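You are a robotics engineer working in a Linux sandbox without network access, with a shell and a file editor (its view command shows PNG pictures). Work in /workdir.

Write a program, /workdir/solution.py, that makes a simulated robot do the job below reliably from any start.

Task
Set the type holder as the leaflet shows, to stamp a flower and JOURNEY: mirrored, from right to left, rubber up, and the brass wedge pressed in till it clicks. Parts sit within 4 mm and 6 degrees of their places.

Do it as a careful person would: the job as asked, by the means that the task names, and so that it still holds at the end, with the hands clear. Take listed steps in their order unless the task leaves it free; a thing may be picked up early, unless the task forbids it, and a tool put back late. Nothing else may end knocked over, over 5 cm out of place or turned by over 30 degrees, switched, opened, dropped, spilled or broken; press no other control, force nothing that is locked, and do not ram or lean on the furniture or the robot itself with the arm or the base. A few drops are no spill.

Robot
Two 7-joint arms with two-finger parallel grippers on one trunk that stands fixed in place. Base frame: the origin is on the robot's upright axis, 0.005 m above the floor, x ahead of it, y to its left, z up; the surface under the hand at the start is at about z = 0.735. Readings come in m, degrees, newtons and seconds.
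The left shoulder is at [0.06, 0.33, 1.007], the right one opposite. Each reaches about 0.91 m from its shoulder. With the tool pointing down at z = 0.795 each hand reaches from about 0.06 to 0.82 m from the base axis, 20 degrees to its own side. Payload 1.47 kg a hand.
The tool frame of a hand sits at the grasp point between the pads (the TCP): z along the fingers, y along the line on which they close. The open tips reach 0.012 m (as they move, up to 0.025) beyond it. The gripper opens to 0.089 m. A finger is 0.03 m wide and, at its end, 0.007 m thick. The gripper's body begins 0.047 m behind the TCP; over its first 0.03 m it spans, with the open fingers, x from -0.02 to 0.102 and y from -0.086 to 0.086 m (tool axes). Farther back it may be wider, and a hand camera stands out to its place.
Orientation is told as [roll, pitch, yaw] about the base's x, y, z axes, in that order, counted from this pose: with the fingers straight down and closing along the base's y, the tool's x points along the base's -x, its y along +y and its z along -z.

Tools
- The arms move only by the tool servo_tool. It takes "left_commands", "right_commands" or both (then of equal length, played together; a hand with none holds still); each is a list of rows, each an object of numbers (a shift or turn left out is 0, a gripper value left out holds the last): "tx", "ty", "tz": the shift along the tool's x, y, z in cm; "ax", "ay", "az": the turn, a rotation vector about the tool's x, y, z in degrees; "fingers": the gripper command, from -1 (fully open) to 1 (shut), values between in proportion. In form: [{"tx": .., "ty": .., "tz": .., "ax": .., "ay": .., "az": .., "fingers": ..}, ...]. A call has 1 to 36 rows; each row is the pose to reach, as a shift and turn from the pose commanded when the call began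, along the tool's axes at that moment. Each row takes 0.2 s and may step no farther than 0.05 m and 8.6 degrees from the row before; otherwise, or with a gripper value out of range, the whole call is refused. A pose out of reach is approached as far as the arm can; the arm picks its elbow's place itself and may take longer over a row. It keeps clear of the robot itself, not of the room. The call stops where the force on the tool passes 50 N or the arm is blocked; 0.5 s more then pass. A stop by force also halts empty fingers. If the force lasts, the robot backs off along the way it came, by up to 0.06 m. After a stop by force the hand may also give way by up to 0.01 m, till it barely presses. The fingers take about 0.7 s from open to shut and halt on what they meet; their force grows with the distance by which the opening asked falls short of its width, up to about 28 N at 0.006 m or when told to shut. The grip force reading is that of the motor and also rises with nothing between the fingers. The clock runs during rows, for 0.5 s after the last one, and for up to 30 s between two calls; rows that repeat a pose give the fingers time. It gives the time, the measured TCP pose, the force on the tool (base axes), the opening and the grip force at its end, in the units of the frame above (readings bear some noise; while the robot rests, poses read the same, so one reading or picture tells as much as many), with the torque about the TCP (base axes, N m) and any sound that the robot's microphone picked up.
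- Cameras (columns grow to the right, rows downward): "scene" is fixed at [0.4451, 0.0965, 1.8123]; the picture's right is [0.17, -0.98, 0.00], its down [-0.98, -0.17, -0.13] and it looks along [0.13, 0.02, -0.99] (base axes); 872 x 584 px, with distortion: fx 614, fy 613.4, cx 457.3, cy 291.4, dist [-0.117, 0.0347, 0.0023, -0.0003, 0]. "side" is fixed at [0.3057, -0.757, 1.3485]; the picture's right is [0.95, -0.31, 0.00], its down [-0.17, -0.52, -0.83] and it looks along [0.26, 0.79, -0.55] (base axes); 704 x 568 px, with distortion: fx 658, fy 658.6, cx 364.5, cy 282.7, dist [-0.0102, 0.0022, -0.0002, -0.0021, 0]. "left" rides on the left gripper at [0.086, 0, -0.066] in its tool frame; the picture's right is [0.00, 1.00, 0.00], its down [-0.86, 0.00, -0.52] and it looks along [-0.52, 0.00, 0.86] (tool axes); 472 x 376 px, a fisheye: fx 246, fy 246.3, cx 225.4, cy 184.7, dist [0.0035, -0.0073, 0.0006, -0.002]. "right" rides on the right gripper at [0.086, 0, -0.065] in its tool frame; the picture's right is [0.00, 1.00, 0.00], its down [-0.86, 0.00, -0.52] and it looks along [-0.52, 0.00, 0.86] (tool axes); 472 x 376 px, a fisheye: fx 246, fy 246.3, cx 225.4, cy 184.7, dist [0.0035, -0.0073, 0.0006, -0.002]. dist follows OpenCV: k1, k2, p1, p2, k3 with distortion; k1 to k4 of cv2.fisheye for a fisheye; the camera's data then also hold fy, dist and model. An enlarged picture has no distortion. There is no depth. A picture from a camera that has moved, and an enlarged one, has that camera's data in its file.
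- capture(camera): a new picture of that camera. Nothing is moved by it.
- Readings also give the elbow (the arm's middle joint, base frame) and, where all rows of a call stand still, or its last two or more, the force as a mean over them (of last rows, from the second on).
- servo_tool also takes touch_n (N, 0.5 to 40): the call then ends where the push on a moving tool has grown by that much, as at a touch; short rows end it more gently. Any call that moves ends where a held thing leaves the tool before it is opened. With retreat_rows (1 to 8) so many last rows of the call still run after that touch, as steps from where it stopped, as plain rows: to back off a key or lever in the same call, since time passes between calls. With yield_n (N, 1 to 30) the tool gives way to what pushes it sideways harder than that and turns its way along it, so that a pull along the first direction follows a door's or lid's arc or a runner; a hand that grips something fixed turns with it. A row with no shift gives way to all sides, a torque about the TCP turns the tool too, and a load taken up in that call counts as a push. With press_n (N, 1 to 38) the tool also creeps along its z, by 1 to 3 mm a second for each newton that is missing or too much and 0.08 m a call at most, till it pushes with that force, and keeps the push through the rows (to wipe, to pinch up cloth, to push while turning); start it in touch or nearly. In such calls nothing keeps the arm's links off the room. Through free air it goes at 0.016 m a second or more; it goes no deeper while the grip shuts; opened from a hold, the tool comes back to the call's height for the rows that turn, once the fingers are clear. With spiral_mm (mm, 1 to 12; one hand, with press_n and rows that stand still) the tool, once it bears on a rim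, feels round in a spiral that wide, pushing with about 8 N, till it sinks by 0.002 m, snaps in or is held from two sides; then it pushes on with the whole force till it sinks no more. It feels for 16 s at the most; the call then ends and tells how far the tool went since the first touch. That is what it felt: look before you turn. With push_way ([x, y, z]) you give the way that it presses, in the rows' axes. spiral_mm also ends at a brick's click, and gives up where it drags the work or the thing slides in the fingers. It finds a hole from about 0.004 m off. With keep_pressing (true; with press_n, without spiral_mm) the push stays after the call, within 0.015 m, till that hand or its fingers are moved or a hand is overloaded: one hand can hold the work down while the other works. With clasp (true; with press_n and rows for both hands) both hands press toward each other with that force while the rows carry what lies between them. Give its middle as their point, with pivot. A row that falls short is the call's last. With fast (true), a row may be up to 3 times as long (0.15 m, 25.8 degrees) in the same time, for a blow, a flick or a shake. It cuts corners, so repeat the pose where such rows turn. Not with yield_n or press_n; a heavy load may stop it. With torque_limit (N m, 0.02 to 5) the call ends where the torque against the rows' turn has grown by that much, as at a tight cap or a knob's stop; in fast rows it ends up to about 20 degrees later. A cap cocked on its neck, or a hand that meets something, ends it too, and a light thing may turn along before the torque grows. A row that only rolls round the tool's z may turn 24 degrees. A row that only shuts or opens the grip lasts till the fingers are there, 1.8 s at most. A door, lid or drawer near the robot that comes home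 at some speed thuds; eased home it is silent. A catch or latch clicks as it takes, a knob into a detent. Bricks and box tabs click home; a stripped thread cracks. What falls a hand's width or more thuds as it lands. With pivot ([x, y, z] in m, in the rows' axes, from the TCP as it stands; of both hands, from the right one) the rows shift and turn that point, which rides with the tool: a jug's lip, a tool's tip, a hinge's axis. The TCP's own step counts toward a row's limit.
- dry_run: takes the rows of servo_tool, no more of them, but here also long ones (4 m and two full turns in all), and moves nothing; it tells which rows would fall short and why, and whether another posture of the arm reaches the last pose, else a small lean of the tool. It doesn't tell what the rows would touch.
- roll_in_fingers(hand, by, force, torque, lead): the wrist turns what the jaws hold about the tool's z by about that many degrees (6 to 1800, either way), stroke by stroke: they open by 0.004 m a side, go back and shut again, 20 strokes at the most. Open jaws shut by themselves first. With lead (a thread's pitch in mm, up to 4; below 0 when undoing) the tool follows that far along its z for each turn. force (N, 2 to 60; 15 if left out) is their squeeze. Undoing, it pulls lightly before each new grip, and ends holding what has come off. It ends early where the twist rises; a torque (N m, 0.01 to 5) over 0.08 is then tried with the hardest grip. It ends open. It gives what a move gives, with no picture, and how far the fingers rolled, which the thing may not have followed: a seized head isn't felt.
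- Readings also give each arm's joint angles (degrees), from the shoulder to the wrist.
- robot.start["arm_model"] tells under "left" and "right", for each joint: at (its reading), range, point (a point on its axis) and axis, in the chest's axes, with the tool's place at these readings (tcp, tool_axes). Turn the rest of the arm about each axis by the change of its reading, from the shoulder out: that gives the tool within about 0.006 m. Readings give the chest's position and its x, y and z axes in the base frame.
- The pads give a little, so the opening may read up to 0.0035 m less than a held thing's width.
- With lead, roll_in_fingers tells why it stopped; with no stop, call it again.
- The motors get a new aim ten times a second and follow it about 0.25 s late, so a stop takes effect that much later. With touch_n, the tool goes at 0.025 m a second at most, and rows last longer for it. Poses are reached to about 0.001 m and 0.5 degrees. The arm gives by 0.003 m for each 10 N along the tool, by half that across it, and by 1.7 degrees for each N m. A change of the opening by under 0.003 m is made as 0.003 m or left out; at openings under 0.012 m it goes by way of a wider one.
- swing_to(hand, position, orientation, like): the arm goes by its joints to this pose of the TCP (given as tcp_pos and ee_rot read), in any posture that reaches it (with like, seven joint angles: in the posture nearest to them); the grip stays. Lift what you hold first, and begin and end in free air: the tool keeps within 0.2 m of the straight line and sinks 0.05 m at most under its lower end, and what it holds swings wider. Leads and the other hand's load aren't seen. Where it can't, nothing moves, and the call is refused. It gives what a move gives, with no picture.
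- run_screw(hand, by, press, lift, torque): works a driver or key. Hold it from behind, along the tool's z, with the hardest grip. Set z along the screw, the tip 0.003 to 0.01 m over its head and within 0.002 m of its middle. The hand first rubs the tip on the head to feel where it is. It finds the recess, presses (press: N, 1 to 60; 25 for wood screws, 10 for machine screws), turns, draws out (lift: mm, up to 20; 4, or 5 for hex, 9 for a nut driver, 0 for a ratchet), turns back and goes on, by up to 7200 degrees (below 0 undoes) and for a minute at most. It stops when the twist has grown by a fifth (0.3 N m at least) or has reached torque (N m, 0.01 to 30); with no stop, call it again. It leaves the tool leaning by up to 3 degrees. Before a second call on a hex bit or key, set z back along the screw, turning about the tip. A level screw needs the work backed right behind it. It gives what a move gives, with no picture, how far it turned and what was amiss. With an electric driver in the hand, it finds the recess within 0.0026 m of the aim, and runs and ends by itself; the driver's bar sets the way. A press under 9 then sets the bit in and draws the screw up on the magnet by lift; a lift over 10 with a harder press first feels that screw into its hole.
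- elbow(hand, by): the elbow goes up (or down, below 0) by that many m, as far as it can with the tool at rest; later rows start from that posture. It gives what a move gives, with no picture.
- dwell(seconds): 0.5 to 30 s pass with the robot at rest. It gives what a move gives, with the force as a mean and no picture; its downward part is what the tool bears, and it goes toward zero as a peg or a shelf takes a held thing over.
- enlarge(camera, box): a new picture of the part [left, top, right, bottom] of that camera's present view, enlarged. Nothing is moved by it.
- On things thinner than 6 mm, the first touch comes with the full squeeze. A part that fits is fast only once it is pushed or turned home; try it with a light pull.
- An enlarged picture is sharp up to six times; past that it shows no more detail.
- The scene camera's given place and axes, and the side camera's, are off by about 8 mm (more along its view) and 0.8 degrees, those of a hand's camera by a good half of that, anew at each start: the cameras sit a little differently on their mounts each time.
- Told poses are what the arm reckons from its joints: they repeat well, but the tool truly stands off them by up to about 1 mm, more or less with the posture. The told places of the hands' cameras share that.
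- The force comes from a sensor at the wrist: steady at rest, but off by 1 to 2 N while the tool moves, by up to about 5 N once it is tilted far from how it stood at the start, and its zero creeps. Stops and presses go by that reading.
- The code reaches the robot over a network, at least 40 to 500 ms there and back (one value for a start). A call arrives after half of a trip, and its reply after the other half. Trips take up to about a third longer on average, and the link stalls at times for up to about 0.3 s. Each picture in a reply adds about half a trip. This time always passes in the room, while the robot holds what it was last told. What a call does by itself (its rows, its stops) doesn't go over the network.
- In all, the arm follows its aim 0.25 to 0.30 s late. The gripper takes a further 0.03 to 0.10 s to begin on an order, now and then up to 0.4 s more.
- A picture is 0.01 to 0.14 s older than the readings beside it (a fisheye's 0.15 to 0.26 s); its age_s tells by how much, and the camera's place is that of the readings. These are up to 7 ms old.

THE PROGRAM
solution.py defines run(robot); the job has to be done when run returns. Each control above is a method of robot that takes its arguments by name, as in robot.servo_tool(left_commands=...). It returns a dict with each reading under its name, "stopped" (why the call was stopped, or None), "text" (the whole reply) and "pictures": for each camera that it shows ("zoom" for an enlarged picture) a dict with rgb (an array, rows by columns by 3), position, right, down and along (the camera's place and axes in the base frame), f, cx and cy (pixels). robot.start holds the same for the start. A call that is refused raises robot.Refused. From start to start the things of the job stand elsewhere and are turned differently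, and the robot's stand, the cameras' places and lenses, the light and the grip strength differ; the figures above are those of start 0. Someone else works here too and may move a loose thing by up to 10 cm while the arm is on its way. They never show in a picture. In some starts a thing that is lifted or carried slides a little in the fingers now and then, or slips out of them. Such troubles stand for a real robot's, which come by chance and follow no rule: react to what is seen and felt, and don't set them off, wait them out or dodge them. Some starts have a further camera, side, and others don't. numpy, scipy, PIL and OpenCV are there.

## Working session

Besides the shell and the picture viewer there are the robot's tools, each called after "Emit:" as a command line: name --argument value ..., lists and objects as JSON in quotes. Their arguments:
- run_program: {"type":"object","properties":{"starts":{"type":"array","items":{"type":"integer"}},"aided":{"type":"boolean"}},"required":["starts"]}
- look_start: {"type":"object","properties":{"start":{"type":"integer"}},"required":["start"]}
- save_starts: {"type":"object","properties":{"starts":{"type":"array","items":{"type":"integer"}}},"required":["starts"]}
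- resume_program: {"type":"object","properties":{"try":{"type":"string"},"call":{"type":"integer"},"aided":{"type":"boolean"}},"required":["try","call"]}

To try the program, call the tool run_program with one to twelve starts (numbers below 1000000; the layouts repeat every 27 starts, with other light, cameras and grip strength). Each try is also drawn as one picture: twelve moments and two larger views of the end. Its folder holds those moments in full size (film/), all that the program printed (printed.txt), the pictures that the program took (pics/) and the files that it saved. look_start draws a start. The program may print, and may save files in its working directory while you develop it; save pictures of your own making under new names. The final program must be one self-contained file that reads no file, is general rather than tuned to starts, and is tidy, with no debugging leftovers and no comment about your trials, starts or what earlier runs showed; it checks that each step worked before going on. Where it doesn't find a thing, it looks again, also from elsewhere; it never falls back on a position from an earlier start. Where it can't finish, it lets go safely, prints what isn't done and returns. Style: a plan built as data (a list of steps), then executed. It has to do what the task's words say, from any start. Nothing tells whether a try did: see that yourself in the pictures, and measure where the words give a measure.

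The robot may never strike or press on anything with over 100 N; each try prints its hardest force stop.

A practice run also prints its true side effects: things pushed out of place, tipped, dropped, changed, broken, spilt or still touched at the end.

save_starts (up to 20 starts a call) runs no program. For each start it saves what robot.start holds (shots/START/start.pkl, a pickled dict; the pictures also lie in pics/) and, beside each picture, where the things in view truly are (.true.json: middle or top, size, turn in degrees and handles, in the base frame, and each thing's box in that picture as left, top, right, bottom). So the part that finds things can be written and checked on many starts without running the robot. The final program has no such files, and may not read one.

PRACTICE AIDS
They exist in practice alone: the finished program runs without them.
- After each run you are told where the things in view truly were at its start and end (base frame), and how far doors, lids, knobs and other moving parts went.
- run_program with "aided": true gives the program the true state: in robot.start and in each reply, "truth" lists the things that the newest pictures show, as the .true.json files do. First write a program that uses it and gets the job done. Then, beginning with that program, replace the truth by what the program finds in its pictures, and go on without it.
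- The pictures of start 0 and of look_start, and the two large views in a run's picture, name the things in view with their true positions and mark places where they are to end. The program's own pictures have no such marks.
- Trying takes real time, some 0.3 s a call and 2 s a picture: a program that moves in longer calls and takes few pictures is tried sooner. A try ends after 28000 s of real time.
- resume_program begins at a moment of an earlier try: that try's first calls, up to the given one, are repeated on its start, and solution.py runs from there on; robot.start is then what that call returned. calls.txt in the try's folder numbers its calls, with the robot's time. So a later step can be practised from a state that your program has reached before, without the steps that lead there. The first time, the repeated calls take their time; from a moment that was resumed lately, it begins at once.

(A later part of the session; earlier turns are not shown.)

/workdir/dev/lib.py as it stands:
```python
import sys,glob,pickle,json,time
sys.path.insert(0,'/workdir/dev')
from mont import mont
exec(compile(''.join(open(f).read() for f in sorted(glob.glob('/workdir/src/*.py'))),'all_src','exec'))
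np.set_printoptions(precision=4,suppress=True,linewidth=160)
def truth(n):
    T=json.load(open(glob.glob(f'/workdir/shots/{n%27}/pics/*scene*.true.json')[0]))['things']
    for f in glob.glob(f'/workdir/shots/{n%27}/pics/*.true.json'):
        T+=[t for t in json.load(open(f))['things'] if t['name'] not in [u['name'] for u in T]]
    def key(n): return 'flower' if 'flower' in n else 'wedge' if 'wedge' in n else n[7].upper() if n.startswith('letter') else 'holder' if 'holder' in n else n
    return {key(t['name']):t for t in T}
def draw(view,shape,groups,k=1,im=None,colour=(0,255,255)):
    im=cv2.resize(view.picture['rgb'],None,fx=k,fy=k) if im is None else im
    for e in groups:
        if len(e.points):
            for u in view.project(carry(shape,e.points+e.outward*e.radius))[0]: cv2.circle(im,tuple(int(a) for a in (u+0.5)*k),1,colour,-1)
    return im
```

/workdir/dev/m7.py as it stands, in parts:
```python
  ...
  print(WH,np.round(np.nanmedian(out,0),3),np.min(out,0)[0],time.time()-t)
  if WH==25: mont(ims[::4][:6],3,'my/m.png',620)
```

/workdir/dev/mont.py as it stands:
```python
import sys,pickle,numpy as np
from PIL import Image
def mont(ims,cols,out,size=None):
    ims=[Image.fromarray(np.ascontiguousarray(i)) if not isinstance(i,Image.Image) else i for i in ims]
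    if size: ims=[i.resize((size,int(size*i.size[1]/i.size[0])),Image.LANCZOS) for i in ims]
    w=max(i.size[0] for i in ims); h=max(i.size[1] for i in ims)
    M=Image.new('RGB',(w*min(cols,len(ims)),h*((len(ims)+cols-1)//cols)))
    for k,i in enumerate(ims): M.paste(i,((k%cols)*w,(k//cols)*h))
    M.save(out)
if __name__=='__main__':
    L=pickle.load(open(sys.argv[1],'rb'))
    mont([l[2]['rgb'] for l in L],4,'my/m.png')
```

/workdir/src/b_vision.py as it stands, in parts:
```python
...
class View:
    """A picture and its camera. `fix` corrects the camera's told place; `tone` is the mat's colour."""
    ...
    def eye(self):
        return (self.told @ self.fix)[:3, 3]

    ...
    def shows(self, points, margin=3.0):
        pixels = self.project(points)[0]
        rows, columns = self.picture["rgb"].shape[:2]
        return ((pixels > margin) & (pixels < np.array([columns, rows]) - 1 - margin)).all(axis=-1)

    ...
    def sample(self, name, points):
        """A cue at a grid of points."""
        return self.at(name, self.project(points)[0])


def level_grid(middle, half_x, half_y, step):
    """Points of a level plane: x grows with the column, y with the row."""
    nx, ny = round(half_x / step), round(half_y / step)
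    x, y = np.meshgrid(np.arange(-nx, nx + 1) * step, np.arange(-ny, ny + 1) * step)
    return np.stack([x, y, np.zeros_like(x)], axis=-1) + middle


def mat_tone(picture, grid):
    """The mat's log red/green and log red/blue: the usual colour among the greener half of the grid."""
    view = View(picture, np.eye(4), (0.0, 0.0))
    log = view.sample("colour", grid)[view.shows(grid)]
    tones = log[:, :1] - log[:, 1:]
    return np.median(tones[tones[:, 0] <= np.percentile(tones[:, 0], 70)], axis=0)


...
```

Emit:
run_program --starts '[0,2,3,4,6,7,8,9,10,11,12,13]' --aided true

```text
start 0: the program ran to its end; ended at 66 s after 50 calls; force stops 0; side effects: none; picture: runs/010_start0/film.png
truly, at the start (base frame, m): flower type block middle [0.541, 0.212, 0.749], turned 144.0 degrees; letter j type block middle [0.714, -0.284, 0.749], turned 168.0 degrees; letter o type block middle [0.806, 0.359, 0.749], turned 40.0 degrees; letter u type block middle [0.614, -0.363, 0.749], turned -81.0 degrees; letter r type block middle [0.603, 0.26, 0.749], turned -172.0 degrees; letter n type block middle [0.44, 0.003, 0.749], turned 143.0 degrees; letter e type block middle [0.595, 0.189, 0.749], turned -11.0 degrees; letter y type block middle [0.672, 0.257, 0.749], turned -154.0 degrees; brass wedge middle [0.677, 0.004, 0.743], turned -26.0 degrees; type holder middle [0.595, 0.024, 0.746], turned -89.0 degrees
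truly, at the end (base frame, m): flower type block middle [0.541, 0.212, 0.749], turned 144.0 degrees; letter j type block middle [0.714, -0.284, 0.749], turned 168.0 degrees; letter o type block middle [0.806, 0.359, 0.749], turned 40.0 degrees; letter u type block middle [0.614, -0.363, 0.749], turned -81.0 degrees; letter r type block middle [0.603, 0.26, 0.749], turned -172.0 degrees; letter n type block middle [0.44, 0.003, 0.749], turned 143.0 degrees; letter e type block middle [0.595, 0.189, 0.749], turned -11.0 degrees; letter y type block middle [0.672, 0.257, 0.749], turned -154.0 degrees; brass wedge middle [0.677, 0.004, 0.743], turned -26.0 degrees
right [-37.9 -42.5  -2.1 155.3  -1.7  67.1   1.3] [-0.0669 -0.2339  1.2591]
left [-37.2 -42.7  -2.8 155.5  -2.1  67.1   1.6] [-0.0689  0.2349  1.2579]
{'centre': [0.595, 0.024, 0.746], 'yaw': -89.0}
right -130 0 0 -130 [  7.8  45.4  38.2  76.8 -28.4  67.4 145. ] [0.1 0.2 1.9]
right -75 25 0 -89 [ 19.6  43.1  36.8  84.5 -53.6  69.9 114.6] [ 0.2  0.4 -1.7]
right 0 0 0 0 [ -1.5  52.   57.   74.8 -43.4  75.2  21.9] [-0.7 -0.5 -0.2]
right 0 35 0 0 [-17.5  30.6  46.5 122.2 -89.   12.8  69.2] [0.1 0.2 0.8]
right 75 25 0 89 [-26.7  69.1  76.3  85.3 -45.4  65.6 -61.4] [-0.4 -0.3  0.2]
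right 130 0 0 130 [  -6.7   63.7   72.3   74.2  -59.8   81.9 -102.3] [ 0.2  0.6 -0.5]
left -130 0 0 -130 [  14.5   35.2   19.7   86.9  -12.9   60.1 -122.3] [0.5 1.1 0.5]
left -75 25 0 -90 [  0.4  33.4  20.6  95.4  17.7  52.4 -98. ] [0.4 0.2 0. ]
left 0 0 0 0 [31.4 32.6 -2.  85.4  1.1 62.1 -0.6] [-0.5 -0.4 -0.1]
left 0 35 0 0 [ 29.3  16.7   1.1 138.1   3.5  -9.7  -3.2] [ 0.5 -0.1  0.5]
left 75 25 0 90 [ 89.7  52.9 -63.   94.8  25.4  54.7  71.3] [-0.1  0.  -0.3]
left 130 0 0 130 [ 70.9  51.3 -60.8  84.3  45.9  71.5 104.9] [0.4 0.6 0.5]
calls 54 real 47 cpu 1

start 2: the program ran to its end; ended at 69 s after 48 calls; force stops 0; side effects: none; picture: runs/010_start2/film.png
truly, at the start (base frame, m): flower type block middle [0.462, 0.027, 0.759], turned -39.0 degrees; letter j type block middle [0.478, -0.113, 0.759], turned -23.0 degrees; letter o type block middle [0.582, 0.125, 0.759], turned -38.0 degrees; letter u type block middle [0.571, -0.144, 0.759], turned -7.0 degrees; letter r type block middle [0.628, -0.156, 0.759], turned 103.0 degrees; letter n type block middle [0.431, -0.207, 0.759], turned -178.0 degrees; letter e type block middle [0.673, 0.059, 0.759], turned -166.0 degrees; letter y type block middle [0.665, 0.119, 0.759], turned -14.0 degrees; brass wedge middle [0.618, 0.178, 0.753], turned 45.0 degrees; type holder middle [0.623, -0.018, 0.756], turned -87.0 degrees
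truly, at the end (base frame, m): flower type block middle [0.462, 0.027, 0.759], turned -39.0 degrees; letter j type block middle [0.478, -0.113, 0.759], turned -23.0 degrees; letter o type block middle [0.582, 0.125, 0.759], turned -38.0 degrees; letter u type block middle [0.571, -0.144, 0.759], turned -7.0 degrees; letter r type block middle [0.628, -0.156, 0.759], turned 103.0 degrees; letter n type block middle [0.431, -0.207, 0.759], turned -178.0 degrees; letter e type block middle [0.673, 0.059, 0.759], turned -166.0 degrees; letter y type block middle [0.665, 0.119, 0.759], turned -14.0 degrees; brass wedge middle [0.618, 0.178, 0.753], turned 45.0 degrees
right [-37.3 -42.4  -2.8 155.3  -1.9  67.2   1.4] [-0.0681 -0.2358  1.2591]
left [-37.2 -42.4  -2.9 155.3  -2.   67.1   1.4] [-0.0679  0.2359  1.259 ]
{'centre': [0.623, -0.018, 0.756], 'yaw': -87.0}
right -130 0 0 -130 [  5.1  44.8  35.9  75.5 -26.5  68.  144. ] [ 1.1 -1.2 -2.1]
right -75 25 0 -89 [ 16.5  42.4  35.4  82.8 -51.9  71.1 113. ] [0.4 0.5 0.3]
right 0 0 0 0 [ -5.1  51.5  56.2  72.9 -41.7  76.4  20.6] [ 0.3 -0.7  0.3]
right 0 35 0 0 [-20.2  28.4  44.3 122.5 -85.2  11.   66.7] [ 0.3 -0.  -0.4]
right 75 25 0 89 [-30.7  68.4  76.7  84.2 -44.6  66.9 -61.5] [-1.  -0.4  0. ]
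right 130 0 0 130 [ -10.7   63.5   73.    72.8  -59.5   83.  -102.6] [0.5 0.5 0.1]
left -130 0 0 -130 [  17.3   45.4   22.9   69.   -17.4   68.7 -121.4] [0.7 1.  1.2]
left -75 25 0 -89 [  2.4  42.4  24.5  80.8  10.2  58.1 -91.4] [-0.8  0.2 -0.8]
left 0 0 0 0 [31.5 43.   0.3 66.7 -0.1 70.5  0.1] [ 0.3 -0.3  0.5]
left 0 35 0 0 [ 3.240e+01  2.140e+01 -5.000e-01  1.281e+02  4.000e-01 -4.400e+00
  1.000e-01] [ 0.1 -1.6 -0.4]
left 75 25 0 89 [ 77.3  51.5 -49.9  80.6  14.   58.4  77.7] [ 0.1  0.3 -0.1]
left 130 0 0 130 [ 59.1  53.1 -47.8  67.3  37.9  74.7 112.3] [-0.1  0.3  0.5]
calls 52 real 47 cpu 1

start 3: the program ran to its end; ended at 71 s after 49 calls; force stops 0; side effects: none; picture: runs/010_start3/film.png
truly, at the start (base frame, m): flower type block middle [0.8, 0.079, 0.762], turned 129.0 degrees; letter j type block middle [0.627, -0.35, 0.762], turned 165.0 degrees; letter o type block middle [0.676, -0.148, 0.762], turned -135.0 degrees; letter u type block middle [0.635, -0.296, 0.762], turned -42.0 degrees; letter r type block middle [0.473, 0.015, 0.762], turned -42.0 degrees; letter n type block middle [0.479, -0.214, 0.762], turned -53.0 degrees; letter e type block middle [0.453, -0.141, 0.762], turned 127.0 degrees; letter y type block middle [0.704, 0.209, 0.762], turned 117.0 degrees; brass wedge middle [0.721, 0.076, 0.756], turned -67.0 degrees; type holder middle [0.571, -0.11, 0.76], turned -92.0 degrees; leaflet middle [0.822, -0.209, 0.88], turned -92.0 degrees
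truly, at the end (base frame, m): flower type block middle [0.8, 0.079, 0.762], turned 129.0 degrees; letter j type block middle [0.627, -0.35, 0.762], turned 165.0 degrees; letter o type block middle [0.676, -0.148, 0.762], turned -135.0 degrees; letter u type block middle [0.635, -0.296, 0.762], turned -42.0 degrees; letter r type block middle [0.473, 0.015, 0.762], turned -42.0 degrees; letter n type block middle [0.479, -0.214, 0.762], turned -53.0 degrees; letter e type block middle [0.453, -0.141, 0.762], turned 127.0 degrees; letter y type block middle [0.704, 0.209, 0.762], turned 117.0 degrees; brass wedge middle [0.721, 0.076, 0.756], turned -67.0 degrees
right [-37.5 -42.7  -2.5 155.6  -1.9  67.    1.6] [-0.0681 -0.2349  1.258 ]
left [-36.9 -42.5  -3.1 155.3  -2.2  67.2   1.7] [-0.0691  0.237   1.259 ]
{'centre': [0.571, -0.11, 0.76], 'yaw': -92.0}
right -130 0 0 -130 [-14.6  28.1  44.1 103.1 -22.9  58.  145.1] [ 0.  -0.1  0.4]
right -75 25 0 -91 [ -1.5  27.9  44.9 107.  -50.4  64.8 119.4] [-0.1  0.2  0.9]
right 0 0 0 0 [-29.2  37.8  65.1 100.5 -36.9  66.3  24. ] [ 0.  -0.2 -0.9]
right 0 35 0 0 [-32.7  12.3  45.2 137.3 -96.7   0.6  82. ] [-0.1 -0.7  0.4]
right 75 25 0 91 [-54.8  63.6  82.4 108.2 -44.9  60.1 -57.9] [-0.  -0.1  0.4]
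right 130 0 0 130 [-34.9  58.2  82.1  99.  -59.2  79.  -94.7] [ 0.5  0.5 -0.5]
left -130 0 0 -130 [  25.4   49.2   26.6   63.2  -20.8   71.8 -120.6] [-0.4  1.  -0.3]
left -75 25 0 -88 [  9.9  46.   28.5  75.5   5.5  60.3 -87.9] [ 0.3 -0.1  0.1]
left 0 0 0 0 [38.6 46.   4.  61.1 -3.2 73.   1.3] [-1.   0.1  0.1]
left 0 35 0 0 [ 39.4  22.4   0.4 125.3  -6.8  -2.5   6.1] [ 0.3 -0.2  0.3]
left 75 25 0 88 [ 80.6  50.5 -43.1  76.1   8.   59.8  81.1] [ 0.2 -0.1 -0.3]
left 130 0 0 130 [ 61.7  53.1 -38.9  61.   31.   75.6 116.4] [-0.5  0.3  0.3]
calls 53 real 45 cpu 1

start 4: the program ran to its end; ended at 70 s after 50 calls; force stops 0; side effects: none; picture: runs/010_start4/film.png
truly, at the start (base frame, m): flower type block middle [0.636, -0.04, 0.757], turned -82.0 degrees; letter j type block middle [0.53, -0.218, 0.757], turned -116.0 degrees; letter o type block middle [0.597, 0.201, 0.757], turned 94.0 degrees; letter u type block middle [0.531, -0.308, 0.757], turned -142.0 degrees; letter r type block middle [0.541, 0.233, 0.757], turned -23.0 degrees; letter n type block middle [0.481, -0.098, 0.757], turned -39.0 degrees; letter e type block middle [0.674, -0.258, 0.757], turned 155.0 degrees; letter y type block middle [0.544, 0.103, 0.757], turned -72.0 degrees; brass wedge middle [0.688, 0.031, 0.75], turned 133.0 degrees; type holder middle [0.58, -0.145, 0.754], turned -86.0 degrees
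truly, at the end (base frame, m): flower type block middle [0.636, -0.04, 0.757], turned -82.0 degrees; letter j type block middle [0.53, -0.218, 0.757], turned -116.0 degrees; letter o type block middle [0.597, 0.201, 0.757], turned 94.0 degrees; letter u type block middle [0.531, -0.308, 0.757], turned -142.0 degrees; letter r type block middle [0.541, 0.233, 0.757], turned -23.0 degrees; letter n type block middle [0.481, -0.098, 0.757], turned -39.0 degrees; letter e type block middle [0.674, -0.258, 0.757], turned 155.0 degrees; letter y type block middle [0.544, 0.103, 0.757], turned -72.0 degrees; brass wedge middle [0.688, 0.031, 0.75], turned 133.0 degrees
right [-37.5 -42.7  -2.7 155.4  -1.8  67.2   1.4] [-0.0688 -0.2351  1.2579]
left [-37.  -42.5  -3.2 155.3  -2.   67.2   1.3] [-0.0691  0.236   1.259 ]
{'centre': [0.58, -0.145, 0.754], 'yaw': -86.0}
right -130 0 0 -130 [-16.5  27.2  41.5 104.7 -21.4  56.3 144.5] [-0.3  0.1 -2.2]
right -75 25 0 -91 [ -3.4  26.9  42.4 108.5 -49.6  62.8 119.6] [-0.2  0.7  0.4]
right 0 0 0 0 [-32.2  35.6  63.  102.4 -35.2  64.3  23.1] [-0.3 -0.1 -0.3]
right 0 35 0 0 [ -61.1   25.8   72.2  139.1 -102.6   14.4   80.4] [-0.1 -0.5  0.5]
right 75 25 0 91 [-59.   66.9  83.9 108.6 -48.7  62.2 -55.9] [-0.2  0.4 -0.3]
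right 130 0 0 130 [-40.1  60.9  84.2 100.2 -61.5  80.1 -93.4] [ 0.2 -0.5  0. ]
left -130 0 2 -130 [  28.1   52.    26.6   58.9  -21.4   72.9 -120.6] [-0.4  1.3  1.3]
left -75 25 0 -88 [ 14.9  54.2  28.7  62.2   2.   65.2 -86.1] [ 0.6  0.2 -0.3]
left 0 0 3 0 [39.9 46.6  4.6 61.  -3.6 72.5  1.5] [-0.3 -0.5  0.6]
left 0 35 0 0 [ 40.6  27.4   0.9 118.6  -7.   -1.2   6. ] [-0.3  0.   0.2]
left 75 25 0 88 [ 74.8  56.9 -38.3  62.2   7.2  65.3  81.8] [ 0.4 -0.6 -0.4]
left 130 0 2 130 [ 60.   54.4 -34.4  57.7  28.6  75.  117.7] [-0.1  0.3 -0.2]
calls 54 real 46 cpu 1

start 6: the program ran to its end; ended at 66 s after 47 calls; force stops 0; side effects: none; picture: runs/010_start6/film.png
truly, at the start (base frame, m): flower type block middle [0.482, -0.019, 0.748], turned 177.0 degrees; letter j type block middle [0.724, -0.114, 0.748], turned -95.0 degrees; letter o type block middle [0.43, 0.033, 0.748], turned 117.0 degrees; letter u type block middle [0.712, -0.267, 0.748], turned 55.0 degrees; letter r type block middle [0.719, 0.104, 0.748], turned 160.0 degrees; letter n type block middle [0.562, -0.248, 0.748], turned 30.0 degrees; letter e type block middle [0.692, -0.074, 0.748], turned 89.0 degrees; letter y type block middle [0.639, 0.047, 0.748], turned 161.0 degrees; brass wedge middle [0.634, 0.129, 0.742], turned 22.0 degrees; type holder middle [0.602, -0.111, 0.746], turned -95.0 degrees
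truly, at the end (base frame, m): flower type block middle [0.482, -0.019, 0.748], turned 177.0 degrees; letter j type block middle [0.724, -0.114, 0.748], turned -95.0 degrees; letter o type block middle [0.43, 0.033, 0.748], turned 117.0 degrees; letter u type block middle [0.712, -0.267, 0.748], turned 55.0 degrees; letter r type block middle [0.719, 0.104, 0.748], turned 160.0 degrees; letter n type block middle [0.562, -0.248, 0.748], turned 30.0 degrees; letter e type block middle [0.692, -0.074, 0.748], turned 89.0 degrees; letter y type block middle [0.639, 0.047, 0.748], turned 161.0 degrees; brass wedge middle [0.634, 0.129, 0.742], turned 22.0 degrees
right [-37.4 -42.7  -2.7 155.5  -2.   67.    1.3] [-0.0689 -0.2352  1.2581]
left [-37.8 -42.6  -2.4 155.4  -1.6  67.    1.3] [-0.0681  0.2339  1.258 ]
{'centre': [0.602, -0.111, 0.746], 'yaw': -95.0}
right -130 0 0 -130 [ -9.2  33.5  38.2  95.8 -23.2  58.9 144.6] [ 0.7 -0.4  0.2]
right -75 25 0 -90 [  3.7  32.7  38.2 100.6 -51.1  64.6 118.5] [ 0.2  0.3 -0.2]
right 0 0 0 0 [-23.   41.7  59.1  93.3 -37.9  67.3  23. ] [ 0.3 -0.3 -0.1]
right 0 35 0 0 [-27.7  19.3  40.8 131.5 -99.9   4.4  84.1] [-0.7 -0.6  0.3]
right 75 25 0 90 [-49.4  65.2  78.7 101.1 -44.9  60.8 -59.3] [ 0.4  0.8 -0.2]
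right 130 0 0 130 [-30.4  59.2  77.1  92.4 -58.8  77.9 -97.1] [-0.1 -0.1  0.1]
left -130 0 2 -130 [  24.5   51.2   25.8   61.8  -20.7   71.1 -120.5] [ 0.2  1.  -0.8]
left -75 25 0 -88 [ 11.4  53.1  27.8  65.2   3.5  63.5 -87.2] [0.4 0.  0.1]
left 0 0 2 0 [37.6 47.8  2.9 60.3 -2.4 71.9  1.4] [-0.6  0.3 -0.4]
left 0 35 0 0 [ 38.2  27.7   0.3 119.5  -5.2  -2.2   4.7] [ 0.  -1.3  0.3]
left 75 25 0 88 [ 74.5  56.5 -41.6  66.5  10.   62.7  80.4] [-0.   0.5  0.2]
left 130 0 2 130 [ 59.4  54.5 -38.   60.6  31.3  74.  116.3] [ 0.   0.4 -0.1]
calls 51 real 45 cpu 1

start 7: the program ran to its end; ended at 69 s after 49 calls; force stops 0; side effects: none; picture: runs/010_start7/film.png
truly, at the start (base frame, m): flower type block middle [0.619, 0.122, 0.747], turned -1.0 degrees; letter j type block middle [0.657, -0.435, 0.747], turned 91.0 degrees; letter o type block middle [0.567, 0.051, 0.747], turned 164.0 degrees; letter u type block middle [0.568, -0.419, 0.747], turned -21.0 degrees; letter r type block middle [0.651, -0.009, 0.747], turned -174.0 degrees; letter n type block middle [0.595, -0.314, 0.747], turned -35.0 degrees; letter e type block middle [0.438, -0.227, 0.747], turned 125.0 degrees; letter y type block middle [0.473, -0.129, 0.747], turned -144.0 degrees; brass wedge middle [0.661, 0.165, 0.74], turned 121.0 degrees; type holder middle [0.578, -0.132, 0.744], turned -93.0 degrees; leaflet middle [0.851, -0.157, 0.869], turned -91.0 degrees
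truly, at the end (base frame, m): flower type block middle [0.619, 0.122, 0.747], turned -1.0 degrees; letter j type block middle [0.657, -0.435, 0.747], turned 91.0 degrees; letter o type block middle [0.567, 0.051, 0.747], turned 164.0 degrees; letter u type block middle [0.568, -0.419, 0.747], turned -21.0 degrees; letter r type block middle [0.651, -0.009, 0.747], turned -174.0 degrees; letter n type block middle [0.595, -0.314, 0.747], turned -35.0 degrees; letter e type block middle [0.438, -0.227, 0.747], turned 125.0 degrees; letter y type block middle [0.473, -0.129, 0.747], turned -144.0 degrees; brass wedge middle [0.661, 0.165, 0.74], turned 121.0 degrees
right [-37.3 -42.6  -2.7 155.3  -2.   67.2   1.4] [-0.068  -0.2349  1.258 ]
left [-37.2 -42.5  -2.7 155.3  -2.1  67.2   1.7] [-0.0679  0.2358  1.2588]
{'centre': [0.578, -0.132, 0.744], 'yaw': -93.0}
right -130 0 0 -130 [-14.6  28.6  40.9 104.2 -22.4  55.7 145. ] [ 0.4 -0.3 -0.6]
right -75 25 0 -91 [ -1.5  28.2  41.6 108.4 -50.9  62.  120.8] [0.  0.1 0.3]
right 0 0 0 0 [-30.2  37.1  62.3 102.2 -36.4  63.7  23.7] [-0.1 -0.7 -0.2]
right 0 35 0 0 [ -25.7   14.4   36.4  134.4 -110.5    0.9   96.3] [ 0.8 -0.4 -0. ]
right 75 25 0 91 [-56.7  63.7  80.2 108.9 -44.6  58.3 -58.7] [-0.4  0.4  0.2]
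right 130 0 0 130 [-37.5  57.2  79.7 101.1 -59.   75.6 -94.5] [-0.2 -0.1 -0.5]
left -130 0 1 -130 [  28.    53.3   25.9   58.1  -21.1   72.8 -121.1] [ 0.3 -0.1  1.2]
left -75 25 0 -88 [ 12.9  51.3  28.3  69.2   3.4  60.9 -87.3] [-0.1  0.7 -0.1]
left 0 0 2 0 [39.6 46.2  3.5 63.4 -2.5 70.2  1.1] [-0.3 -0.   0.3]
left 0 35 0 0 [ 4.090e+01  2.720e+01  1.000e-01  1.208e+02 -5.600e+00 -2.800e+00
  5.000e+00] [-0.3 -0.1  0.5]
left 75 25 0 88 [ 77.6  56.1 -41.7  67.7  10.1  62.4  80.4] [ 0.5 -0.3 -0.2]
left 130 0 1 130 [ 61.3  55.6 -37.7  58.8  31.5  74.2 116.7] [-0.3  0.4 -0.2]
calls 53 real 49 cpu 1

start 8: the program ran to its end; ended at 63 s after 50 calls; force stops 0; side effects: none; picture: runs/010_start8/film.png
truly, at the start (base frame, m): flower type block middle [0.491, -0.061, 0.762], turned -117.0 degrees; letter j type block middle [0.715, -0.161, 0.762], turned 114.0 degrees; letter o type block middle [0.477, -0.137, 0.762], turned -83.0 degrees; letter u type block middle [0.69, -0.366, 0.762], turned -9.0 degrees; letter r type block middle [0.696, -0.071, 0.762], turned 96.0 degrees; letter n type block middle [0.587, -0.41, 0.762], turned 33.0 degrees; letter e type block middle [0.48, -0.296, 0.762], turned -84.0 degrees; letter y type block middle [0.646, 0.052, 0.762], turned 123.0 degrees; brass wedge middle [0.806, 0.1, 0.756], turned 52.0 degrees; type holder middle [0.593, -0.115, 0.76], turned -96.0 degrees
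truly, at the end (base frame, m): flower type block middle [0.491, -0.061, 0.762], turned -117.0 degrees; letter j type block middle [0.715, -0.161, 0.762], turned 114.0 degrees; letter o type block middle [0.477, -0.137, 0.762], turned -83.0 degrees; letter u type block middle [0.69, -0.366, 0.762], turned -9.0 degrees; letter r type block middle [0.696, -0.071, 0.762], turned 96.0 degrees; letter n type block middle [0.587, -0.41, 0.762], turned 33.0 degrees; letter e type block middle [0.48, -0.296, 0.762], turned -84.0 degrees; letter y type block middle [0.646, 0.052, 0.762], turned 123.0 degrees; brass wedge middle [0.806, 0.1, 0.756], turned 52.0 degrees
right [-37.4 -42.7  -2.4 155.4  -1.9  67.2   1.6] [-0.068 -0.235  1.258]
left [-37.6 -42.7  -2.7 155.6  -1.8  67.    1.3] [-0.0689  0.2338  1.258 ]
{'centre': [0.593, -0.115, 0.76], 'yaw': -96.0}
right -130 0 0 -130 [-11.7  30.7  40.3  97.9 -22.3  59.4 144.4] [ 1.4 -0.8  1. ]
right -75 25 0 -91 [  1.1  30.2  41.1 102.5 -50.1  65.6 118. ] [-0.1  0.1  0.7]
right 0 0 0 0 [-25.3  39.5  61.2  95.1 -36.7  68.1  22.9] [ 0.2  0.2 -0.2]
right 0 35 0 0 [-29.4  15.   41.7 134.5 -93.    2.3  78.4] [ 0.7 -0.5 -0.1]
right 75 25 0 91 [-52.5  64.6  81.3 103.8 -44.9  61.2 -58.7] [-0.6  0.5  0. ]
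right 130 0 0 130 [-32.9  58.5  79.9  94.5 -58.8  79.1 -96.2] [ 0.1 -0.4  0. ]
left -130 0 2 -130 [  25.2   49.2   25.6   62.5  -20.    72.2 -120.6] [0.4 1.  1.2]
left -75 25 0 -88 [ 11.8  50.3  27.2  67.5   4.6  63.3 -87.4] [-0.   0.4  0. ]
left 0 0 2 0 [38.2 46.6  3.2 59.8 -2.4 73.8  1. ] [-0.5 -1.   0.6]
left 0 35 0 0 [ 37.   25.3   2.2 121.   -4.3  -1.4   3.1] [ 0.6  0.5 -0.7]
left 75 25 0 88 [ 75.8  54.7 -41.5  67.4   8.5  63.6  81.3] [ 0.1 -0.3  0.2]
left 130 0 2 130 [ 60.3  52.8 -37.9  61.1  30.3  75.2 116.6] [ 0.1  0.5 -0.2]
calls 54 real 45 cpu 1

start 9: the program ran to its end; ended at 64 s after 48 calls; force stops 0; side effects: none; picture: runs/010_start9/film.png
truly, at the start (base frame, m): flower type block middle [0.48, -0.027, 0.761], turned 9.0 degrees; letter j type block middle [0.67, -0.243, 0.761], turned 6.0 degrees; letter o type block middle [0.516, -0.181, 0.761], turned 13.0 degrees; letter u type block middle [0.588, -0.25, 0.761], turned -166.0 degrees; letter r type block middle [0.673, 0.215, 0.761], turned 103.0 degrees; letter n type block middle [0.643, -0.305, 0.761], turned -101.0 degrees; letter e type block middle [0.666, -0.126, 0.761], turned 21.0 degrees; letter y type block middle [0.612, 0.174, 0.761], turned -141.0 degrees; brass wedge middle [0.664, -0.011, 0.754], turned 62.0 degrees; type holder middle [0.579, -0.103, 0.758], turned -90.0 degrees
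truly, at the end (base frame, m): flower type block middle [0.48, -0.027, 0.761], turned 9.0 degrees; letter j type block middle [0.67, -0.243, 0.761], turned 6.0 degrees; letter o type block middle [0.524, -0.278, 0.761], turned 18.0 degrees; letter u type block middle [0.588, -0.25, 0.761], turned -166.0 degrees; letter r type block middle [0.673, 0.215, 0.761], turned 103.0 degrees; letter n type block middle [0.643, -0.305, 0.761], turned -101.0 degrees; letter e type block middle [0.666, -0.126, 0.761], turned 21.0 degrees; letter y type block middle [0.612, 0.174, 0.761], turned -141.0 degrees; brass wedge middle [0.664, -0.011, 0.754], turned 62.0 degrees
right [-37.5 -42.7  -2.7 155.5  -1.8  67.1   1.5] [-0.068  -0.2338  1.2582]
left [-37.  -42.7  -2.9 155.5  -2.2  67.1   1.5] [-0.069   0.2358  1.2581]
{'centre': [0.579, -0.103, 0.758], 'yaw': -90.0}
right -130 0 0 -130 [-12.2  30.1  42.5 100.2 -23.2  59.1 145.1] [-0.1 -0.4  0.4]
right -75 25 0 -91 [  1.   29.7  42.9 104.5 -50.9  65.2 119.2] [ 0.2  0.7 -0.2]
right 0 0 0 0 [-26.3  38.8  63.2  98.  -37.2  66.9  23.4] [-0.1 -0.3 -0.2]
right 0 35 0 0 [-30.7  14.4  44.5 135.6 -95.7   2.5  81.2] [ 0.  -0.1 -0. ]
right 75 25 0 91 [-52.2  63.7  81.2 105.8 -44.4  60.3 -58.9] [-0.1  0.2  0.1]
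right 130 0 0 130 [-32.8  58.6  80.9  96.6 -59.   78.9 -95.4] [0.1 0.3 0.2]
left -130 0 0 -130 [  25.7   49.6   25.2   62.2  -20.3   72.  -120.8] [-0.7  0.2 -0.4]
left -75 25 0 -88 [  9.9  46.5  27.4  74.5   6.3  60.9 -88.5] [ 0.1 -0.   0.3]
left 0 0 0 0 [38.2 46.3  2.9 61.  -2.2 72.5  0.9] [-0.7  0.2 -0.2]
left 0 35 0 0 [ 38.3  22.9   0.9 125.2  -4.3  -3.    3.4] [-0.2  0.1  0.1]
left 75 25 0 88 [ 79.9  51.8 -44.1  74.9   9.4  60.7  80.4] [ 0.3  0.3 -0.4]
left 130 0 0 130 [ 60.9  53.9 -39.7  60.4  32.1  75.6 116.2] [ 0.5 -0.2  0.1]
calls 52 real 45 cpu 1

start 10: the program ran to its end; ended at 71 s after 47 calls; force stops 0; side effects: none; picture: runs/010_start10/film.png
truly, at the start (base frame, m): flower type block middle [0.63, 0.01, 0.756], turned -19.0 degrees; letter j type block middle [0.397, -0.285, 0.756], turned -63.0 degrees; letter o type block middle [0.567, 0.14, 0.756], turned -23.0 degrees; letter u type block middle [0.631, -0.214, 0.756], turned -141.0 degrees; letter r type block middle [0.522, 0.042, 0.756], turned 10.0 degrees; letter n type block middle [0.525, -0.263, 0.756], turned 89.0 degrees; letter e type block middle [0.645, -0.048, 0.756], turned 102.0 degrees; letter y type block middle [0.516, 0.149, 0.756], turned 94.0 degrees; brass wedge middle [0.622, 0.066, 0.75], turned 104.0 degrees; type holder middle [0.574, -0.097, 0.754], turned -91.0 degrees; leaflet middle [0.832, -0.089, 0.882], turned -91.0 degrees
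truly, at the end (base frame, m): flower type block middle [0.63, 0.01, 0.756], turned -19.0 degrees; letter j type block middle [0.397, -0.285, 0.756], turned -63.0 degrees; letter o type block middle [0.567, 0.14, 0.756], turned -23.0 degrees; letter u type block middle [0.631, -0.214, 0.756], turned -141.0 degrees; letter r type block middle [0.522, 0.042, 0.756], turned 10.0 degrees; letter n type block middle [0.525, -0.263, 0.756], turned 89.0 degrees; letter e type block middle [0.645, -0.048, 0.756], turned 102.0 degrees; letter y type block middle [0.516, 0.149, 0.756], turned 94.0 degrees; brass wedge middle [0.622, 0.066, 0.75], turned 104.0 degrees
right [-37.4 -42.7  -2.6 155.5  -2.   67.1   1.5] [-0.0691 -0.2348  1.2581]
left [-36.8 -42.7  -3.  155.4  -2.4  67.1   2.1] [-0.07    0.236   1.2579]
{'centre': [0.574, -0.097, 0.754], 'yaw': -91.0}
right -130 0 0 -130 [-12.3  30.   42.9 101.2 -23.2  58.  145.1] [ 0.5 -1.   0.9]
right -75 25 0 -91 [  1.4  29.7  43.1 105.4 -51.4  64.7 119.7] [-0.2 -0.2 -0.4]
right 0 0 0 0 [-25.6  39.2  63.4  98.4 -38.1  66.8  24.5] [ 0.   1.1 -0.3]
right 0 35 0 0 [-31.3  15.6  45.6 135.2 -99.3   2.6  83.7] [ 0.8 -0.3  0.1]
right 75 25 0 91 [-51.9  64.6  81.5 106.4 -45.5  60.4 -57.8] [-0.9  0.6  0.8]
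right 130 0 0 130 [-32.4  58.3  80.4  97.5 -59.1  78.1 -95.2] [ 0.3 -0.3 -0.4]
left -130 0 0 -130 [  24.2   47.8   25.7   66.2  -19.6   70.  -120.6] [-0.5  0.1  0.5]
left -75 25 0 -88 [  9.   44.6  27.3  78.3   6.9  58.8 -89.3] [0.4 0.9 0.2]
left 0 0 0 0 [38.2 44.6  2.7 64.3 -2.2 71.1  0.8] [-0.5 -0.3  0. ]
left 0 35 0 0 [ 37.5  22.5   1.5 126.9  -4.3  -4.4   3.6] [ 0.4 -0.2  0.3]
left 75 25 0 88 [ 82.8  51.8 -47.   78.2  11.4  59.1  79.5] [-0.1 -0.1 -0.4]
left 130 0 0 130 [ 64.5  53.8 -44.8  64.4  36.3  75.1 113.5] [-0.2  0.1 -0.3]
calls 51 real 45 cpu 1

start 11: the program ran to its end; ended at 64 s after 50 calls; force stops 0; side effects: none; picture: runs/010_start11/film.png
truly, at the start (base frame, m): flower type block middle [0.525, 0.151, 0.745], turned 151.0 degrees; letter j type block middle [0.419, -0.03, 0.745], turned -107.0 degrees; letter o type block middle [0.63, 0.026, 0.745], turned 179.0 degrees; letter u type block middle [0.664, -0.163, 0.745], turned 72.0 degrees; letter r type block middle [0.572, -0.186, 0.745], turned -106.0 degrees; letter n type block middle [0.506, -0.115, 0.745], turned 177.0 degrees; letter e type block middle [0.693, -0.265, 0.745], turned -159.0 degrees; letter y type block middle [0.485, 0.23, 0.745], turned 170.0 degrees; brass wedge middle [0.594, 0.157, 0.739], turned 81.0 degrees; type holder middle [0.558, -0.02, 0.743], turned -85.0 degrees
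truly, at the end (base frame, m): flower type block middle [0.525, 0.151, 0.745], turned 151.0 degrees; letter j type block middle [0.419, -0.03, 0.745], turned -107.0 degrees; letter o type block middle [0.63, 0.026, 0.745], turned 179.0 degrees; letter u type block middle [0.664, -0.163, 0.745], turned 72.0 degrees; letter r type block middle [0.572, -0.186, 0.745], turned -106.0 degrees; letter n type block middle [0.506, -0.115, 0.745], turned 177.0 degrees; letter e type block middle [0.693, -0.265, 0.745], turned -159.0 degrees; letter y type block middle [0.485, 0.23, 0.745], turned 170.0 degrees; brass wedge middle [0.594, 0.157, 0.739], turned 81.0 degrees
right [-37.4 -42.5  -2.6 155.3  -1.9  67.3   1.4] [-0.068  -0.2349  1.2593]
left [-37.2 -42.8  -2.9 155.6  -2.   67.    1.5] [-0.07    0.235   1.2583]
{'centre': [0.558, -0.02, 0.743], 'yaw': -85.0}
right -130 0 0 -130 [ -2.7  35.9  42.8  95.5 -27.8  59.6 147.2] [ 0.5 -1.2 -1.6]
right -75 25 0 -90 [ 10.7  35.   42.3  99.6 -53.7  66.5 119.6] [0.8 0.1 0.2]
right 0 0 0 0 [-14.9  44.5  62.8  93.  -42.   68.9  25.2] [-0.8  0.1  0.6]
right 0 35 0 0 [-27.   23.9  51.1 131.4 -98.9   9.3  80.2] [0.9 0.  0.4]
right 75 25 0 90 [-39.7  66.5  79.2 101.  -46.4  61.2 -58.8] [-1.  -0.3 -0.1]
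right 130 0 0 130 [-20.1  60.2  77.4  91.9 -60.1  78.3 -96.5] [ 0.5 -0.1 -0.1]
left -130 0 0 -130 [  18.3   34.2   21.2   89.2  -13.7   59.2 -121.4] [0.6 0.8 0.8]
left -75 25 0 -90 [  4.1  32.6  22.2  97.6  17.2  51.4 -98.1] [0.3 0.5 0. ]
left 0 0 0 0 [35.3 31.2 -0.3 88.1  0.2 60.8 -0.1] [ 0.2 -0.1  0.4]
left 0 35 0 0 [ 35.5  16.3  -0.3 139.7   0.3 -10.7  -0.2] [-0.2 -1.  -0.2]
left 75 25 0 90 [ 97.1  53.  -64.3  97.2  26.6  53.7  70.5] [0.1 0.6 0. ]
left 130 0 0 130 [ 78.2  51.2 -62.2  86.6  46.7  71.  104. ] [ 0.1 -0.5  0.4]
calls 54 real 49 cpu 1

start 12: the program ran to its end; ended at 64 s after 50 calls; force stops 0; side effects: none; picture: runs/010_start12/film.png
truly, at the start (base frame, m): flower type block middle [0.672, 0.261, 0.746], turned -109.0 degrees; letter j type block middle [0.586, -0.221, 0.746], turned 47.0 degrees; letter o type block middle [0.662, 0.081, 0.746], turned -40.0 degrees; letter u type block middle [0.543, -0.152, 0.746], turned -115.0 degrees; letter r type block middle [0.654, -0.089, 0.746], turned 127.0 degrees; letter n type block middle [0.472, -0.039, 0.746], turned 58.0 degrees; letter e type block middle [0.407, -0.248, 0.746], turned 45.0 degrees; letter y type block middle [0.499, 0.276, 0.746], turned 93.0 degrees; brass wedge middle [0.643, 0.158, 0.739], turned -62.0 degrees; type holder middle [0.57, 0.002, 0.743], turned -90.0 degrees; leaflet middle [0.836, 0.036, 0.863], turned -86.0 degrees
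truly, at the end (base frame, m): flower type block middle [0.672, 0.261, 0.746], turned -109.0 degrees; letter j type block middle [0.586, -0.221, 0.746], turned 47.0 degrees; letter o type block middle [0.662, 0.081, 0.746], turned -40.0 degrees; letter u type block middle [0.543, -0.152, 0.746], turned -115.0 degrees; letter r type block middle [0.654, -0.089, 0.746], turned 127.0 degrees; letter n type block middle [0.472, -0.039, 0.746], turned 58.0 degrees; letter e type block middle [0.407, -0.248, 0.746], turned 45.0 degrees; letter y type block middle [0.499, 0.276, 0.746], turned 93.0 degrees; brass wedge middle [0.643, 0.158, 0.739], turned -62.0 degrees
right [-36.7 -42.8  -3.4 155.6  -2.3  67.    2.1] [-0.071  -0.2371  1.2579]
left [-38.7 -42.5  -1.5 155.4  -1.2  67.1   0.9] [-0.065   0.232   1.2579]
{'centre': [0.57, 0.002, 0.743], 'yaw': -90.0}
right -130 0 0 -130 [  1.7  39.7  41.4  88.8 -28.3  62.4 146.9] [-1.6  0.5 -1.2]
right -75 25 0 -90 [ 14.2  38.3  40.7  94.  -54.2  68.  117.7] [ 0.  -0.1  0.3]
right 0 0 0 0 [ -9.3  47.8  60.8  86.2 -43.   71.3  24.3] [-0.1  0.   0.5]
right 0 35 0 0 [-23.   27.1  49.8 127.8 -97.1  11.5  77.4] [ 0.2 -0.1  0.3]
right 75 25 0 90 [-33.9  67.9  78.   94.8 -46.1  63.1 -59.7] [-0.5  0.1 -0.3]
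right 130 0 0 130 [-14.7  61.6  75.4  85.9 -60.5  79.2 -98.2] [ 0.4  0.  -0.7]
left -130 0 0 -130 [  15.5   33.5   21.7   90.4  -13.7   58.5 -121.6] [-0.3  0.1  1.8]
left -75 25 0 -90 [  1.6  32.4  22.3  98.   17.   51.4 -97.8] [ 0.5 -0.1 -0.5]
left 0 0 0 0 [32.8 30.5  0.  89.3 -0.1 60.2 -0.1] [-0.6  0.1  0. ]
left 0 35 0 0 [ 3.250e+01  1.600e+01  1.000e-01  1.404e+02 -4.000e-01 -1.140e+01
  7.000e-01] [ 0.1 -0.2  0.2]
left 75 25 0 90 [ 95.6  54.2 -65.6  97.1  27.9  54.5  69.5] [-0.1 -0.4 -0.2]
left 130 0 0 130 [ 76.8  51.8 -63.6  87.3  48.   71.4 103.2] [ 0.2  0.7 -0.3]
calls 54 real 43 cpu 1

start 13: the program ran to its end; ended at 73 s after 49 calls; force stops 0; side effects: none; picture: runs/010_start13/film.png
truly, at the start (base frame, m): flower type block middle [0.531, -0.126, 0.75], turned -94.0 degrees; letter j type block middle [0.405, -0.233, 0.75], turned -15.0 degrees; letter o type block middle [0.706, -0.086, 0.75], turned -179.0 degrees; letter u type block middle [0.635, -0.398, 0.75], turned 114.0 degrees; letter r type block middle [0.651, 0.302, 0.75], turned -126.0 degrees; letter n type block middle [0.652, -0.003, 0.75], turned 27.0 degrees; letter e type block middle [0.676, -0.248, 0.75], turned 157.0 degrees; letter y type block middle [0.582, 0.162, 0.75], turned 56.0 degrees; brass wedge middle [0.584, 0.066, 0.743], turned -65.0 degrees; type holder middle [0.596, -0.086, 0.747], turned -84.0 degrees
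truly, at the end (base frame, m): flower type block middle [0.531, -0.126, 0.75], turned -94.0 degrees; letter j type block middle [0.405, -0.233, 0.75], turned -15.0 degrees; letter o type block middle [0.706, -0.086, 0.75], turned -179.0 degrees; letter u type block middle [0.635, -0.398, 0.75], turned 114.0 degrees; letter r type block middle [0.651, 0.302, 0.75], turned -126.0 degrees; letter n type block middle [0.652, -0.003, 0.75], turned 27.0 degrees; letter e type block middle [0.676, -0.248, 0.75], turned 157.0 degrees; letter y type block middle [0.582, 0.162, 0.75], turned 56.0 degrees; brass wedge middle [0.584, 0.066, 0.743], turned -65.0 degrees
right [-37.4 -42.4  -2.9 155.4  -1.8  67.    1.2] [-0.068 -0.236  1.259]
left [-37.4 -42.5  -2.5 155.4  -2.   67.    1.7] [-0.068   0.235   1.2581]
{'centre': [0.596, -0.086, 0.747], 'yaw': -84.0}
right -130 0 0 -130 [ -7.1  34.9  39.2  94.4 -24.7  59.9 145.3] [ 0.6 -1.  -2. ]
right -75 25 0 -90 [  5.5  33.9  39.4  99.1 -51.7  65.7 118.2] [0.4 0.4 0. ]
right 0 0 0 0 [-19.8  42.1  58.9  92.3 -38.3  68.   23. ] [-0.9 -0.1  0.2]
right 0 35 0 0 [-25.5  20.2  41.4 130.8 -97.6   5.2  81.9] [1.  0.  0.1]
right 75 25 0 90 [-46.7  65.6  78.8 100.6 -45.3  60.8 -59.1] [-1.1  0.3  0. ]
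right 130 0 0 130 [-27.   59.7  76.9  91.  -59.2  78.5 -97.3] [ 0.9 -0.4 -0.1]
left -130 0 0 -130 [  23.8   50.4   24.9   62.4  -20.3   70.8 -120.9] [-0.8  0.   1.6]
left -75 25 0 -88 [  8.2  47.8  27.2  74.1   6.1  60.  -88.5] [ 0.3 -0.1  0.2]
left 0 0 0 0 [36.5 47.4  2.2 60.8 -1.6 71.6  0.4] [-0.1  0.4  0.1]
left 0 35 0 0 [ 3.730e+01  2.480e+01 -1.000e-01  1.245e+02 -4.000e+00 -4.100e+00
  3.400e+00] [-0.1  0.   0.1]
left 75 25 0 88 [ 78.9  54.  -46.1  74.7  12.3  59.8  79.5] [-0.5 -0.2 -0.5]
left 130 0 0 130 [ 59.3  55.6 -41.2  60.1  34.3  75.1 115.3] [ 0.6  0.  -0.2]
calls 53 real 49 cpu 1
```

```bash
cd /workdir && cat >> dev/lib.py <<'E'
def recorded(pattern):
    out={}
    for f in sorted(glob.glob(f'/workdir/runs/{pattern}/calls.pkl')):
        out[int(f.split('start')[-1].split('/')[0])]=pickle.load(open(f,'rb'))
    return dict(sorted(out.items()))
def calib_data():
    D={}
    for n,L in {**recorded('009_*'),**recorded('010_*')}.items():
        d=dict(scene=None,zooms=[],right=[],left=[],start=L[0][2])
        for name,k,r in L:
            if name=='capture': d['scene']=r['pictures']['scene']
            if name=='enlarge': (d['zooms'] if k['camera']=='scene' else d[k['camera']]).append(r['pictures']['zoom'])
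        D[n]=d
    return dict(sorted(D.items()))
E
python3 - <<'E'
exec(open('/workdir/dev/lib.py').read())
D=calib_data(); ims=[]
grid=level_grid([0.62,-0.05,0.745],0.40,0.62,0.002)
for n,d in D.items():
    tone=mat_tone(d['scene'],level_grid([0.55,-0.05,0.745],0.2,0.35,0.004))
    v=View(d['scene'],np.eye(4),tone)
    w=v.sample('warm',grid)*v.shows(grid)
    im=cv2.applyColorMap(np.uint8(np.clip(w.T[::-1,::-1]/2.0+0.15,0,1)*255),cv2.COLORMAP_TURBO)[...,::-1].copy()
    cv2.putText(im,str(n),(5,30),0,1,(255,255,255),2); ims.append(im)
    print(n,tone,d['zooms'][0]['rgb'].shape,d['zooms'][1]['rgb'].shape,d['right'][0]['rgb'].shape,len(d['zooms']))
mont(ims[:12],3,'my/m.png')
E
```

```text
0 [-0.1989 -0.105 ] (583, 872, 3) (583, 872, 3) (472, 472, 3) 8
1 [-0.2233 -0.1106] (583, 872, 3) (583, 872, 3) (472, 472, 3) 7
2 [-0.1574  0.183 ] (583, 872, 3) (583, 872, 3) (472, 472, 3) 6
3 [-0.1727  0.0105] (583, 872, 3) (583, 872, 3) (472, 472, 3) 7
4 [-0.2147 -0.0103] (583, 872, 3) (583, 872, 3) (472, 472, 3) 8
5 [-0.1258  0.0689] (583, 872, 3) (583, 872, 3) (472, 472, 3) 7
6 [-0.1874 -0.0114] (583, 872, 3) (583, 872, 3) (472, 472, 3) 5
7 [-0.2307 -0.1061] (583, 872, 3) (583, 872, 3) (472, 472, 3) 7
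8 [-0.1924 -0.0682] (583, 872, 3) (583, 872, 3) (472, 472, 3) 8
9 [-0.1543  0.2122] (583, 872, 3) (583, 872, 3) (472, 472, 3) 6
10 [-0.3575 -0.2401] (583, 872, 3) (583, 872, 3) (472, 472, 3) 5
11 [-0.2322 -0.2441] (583, 872, 3) (583, 872, 3) (472, 472, 3) 8
12 [-0.2841 -0.1529] (583, 872, 3) (583, 872, 3) (472, 472, 3) 8
13 [-0.2827 -0.0598] (583, 872, 3) (583, 872, 3) (472, 472, 3) 7
```

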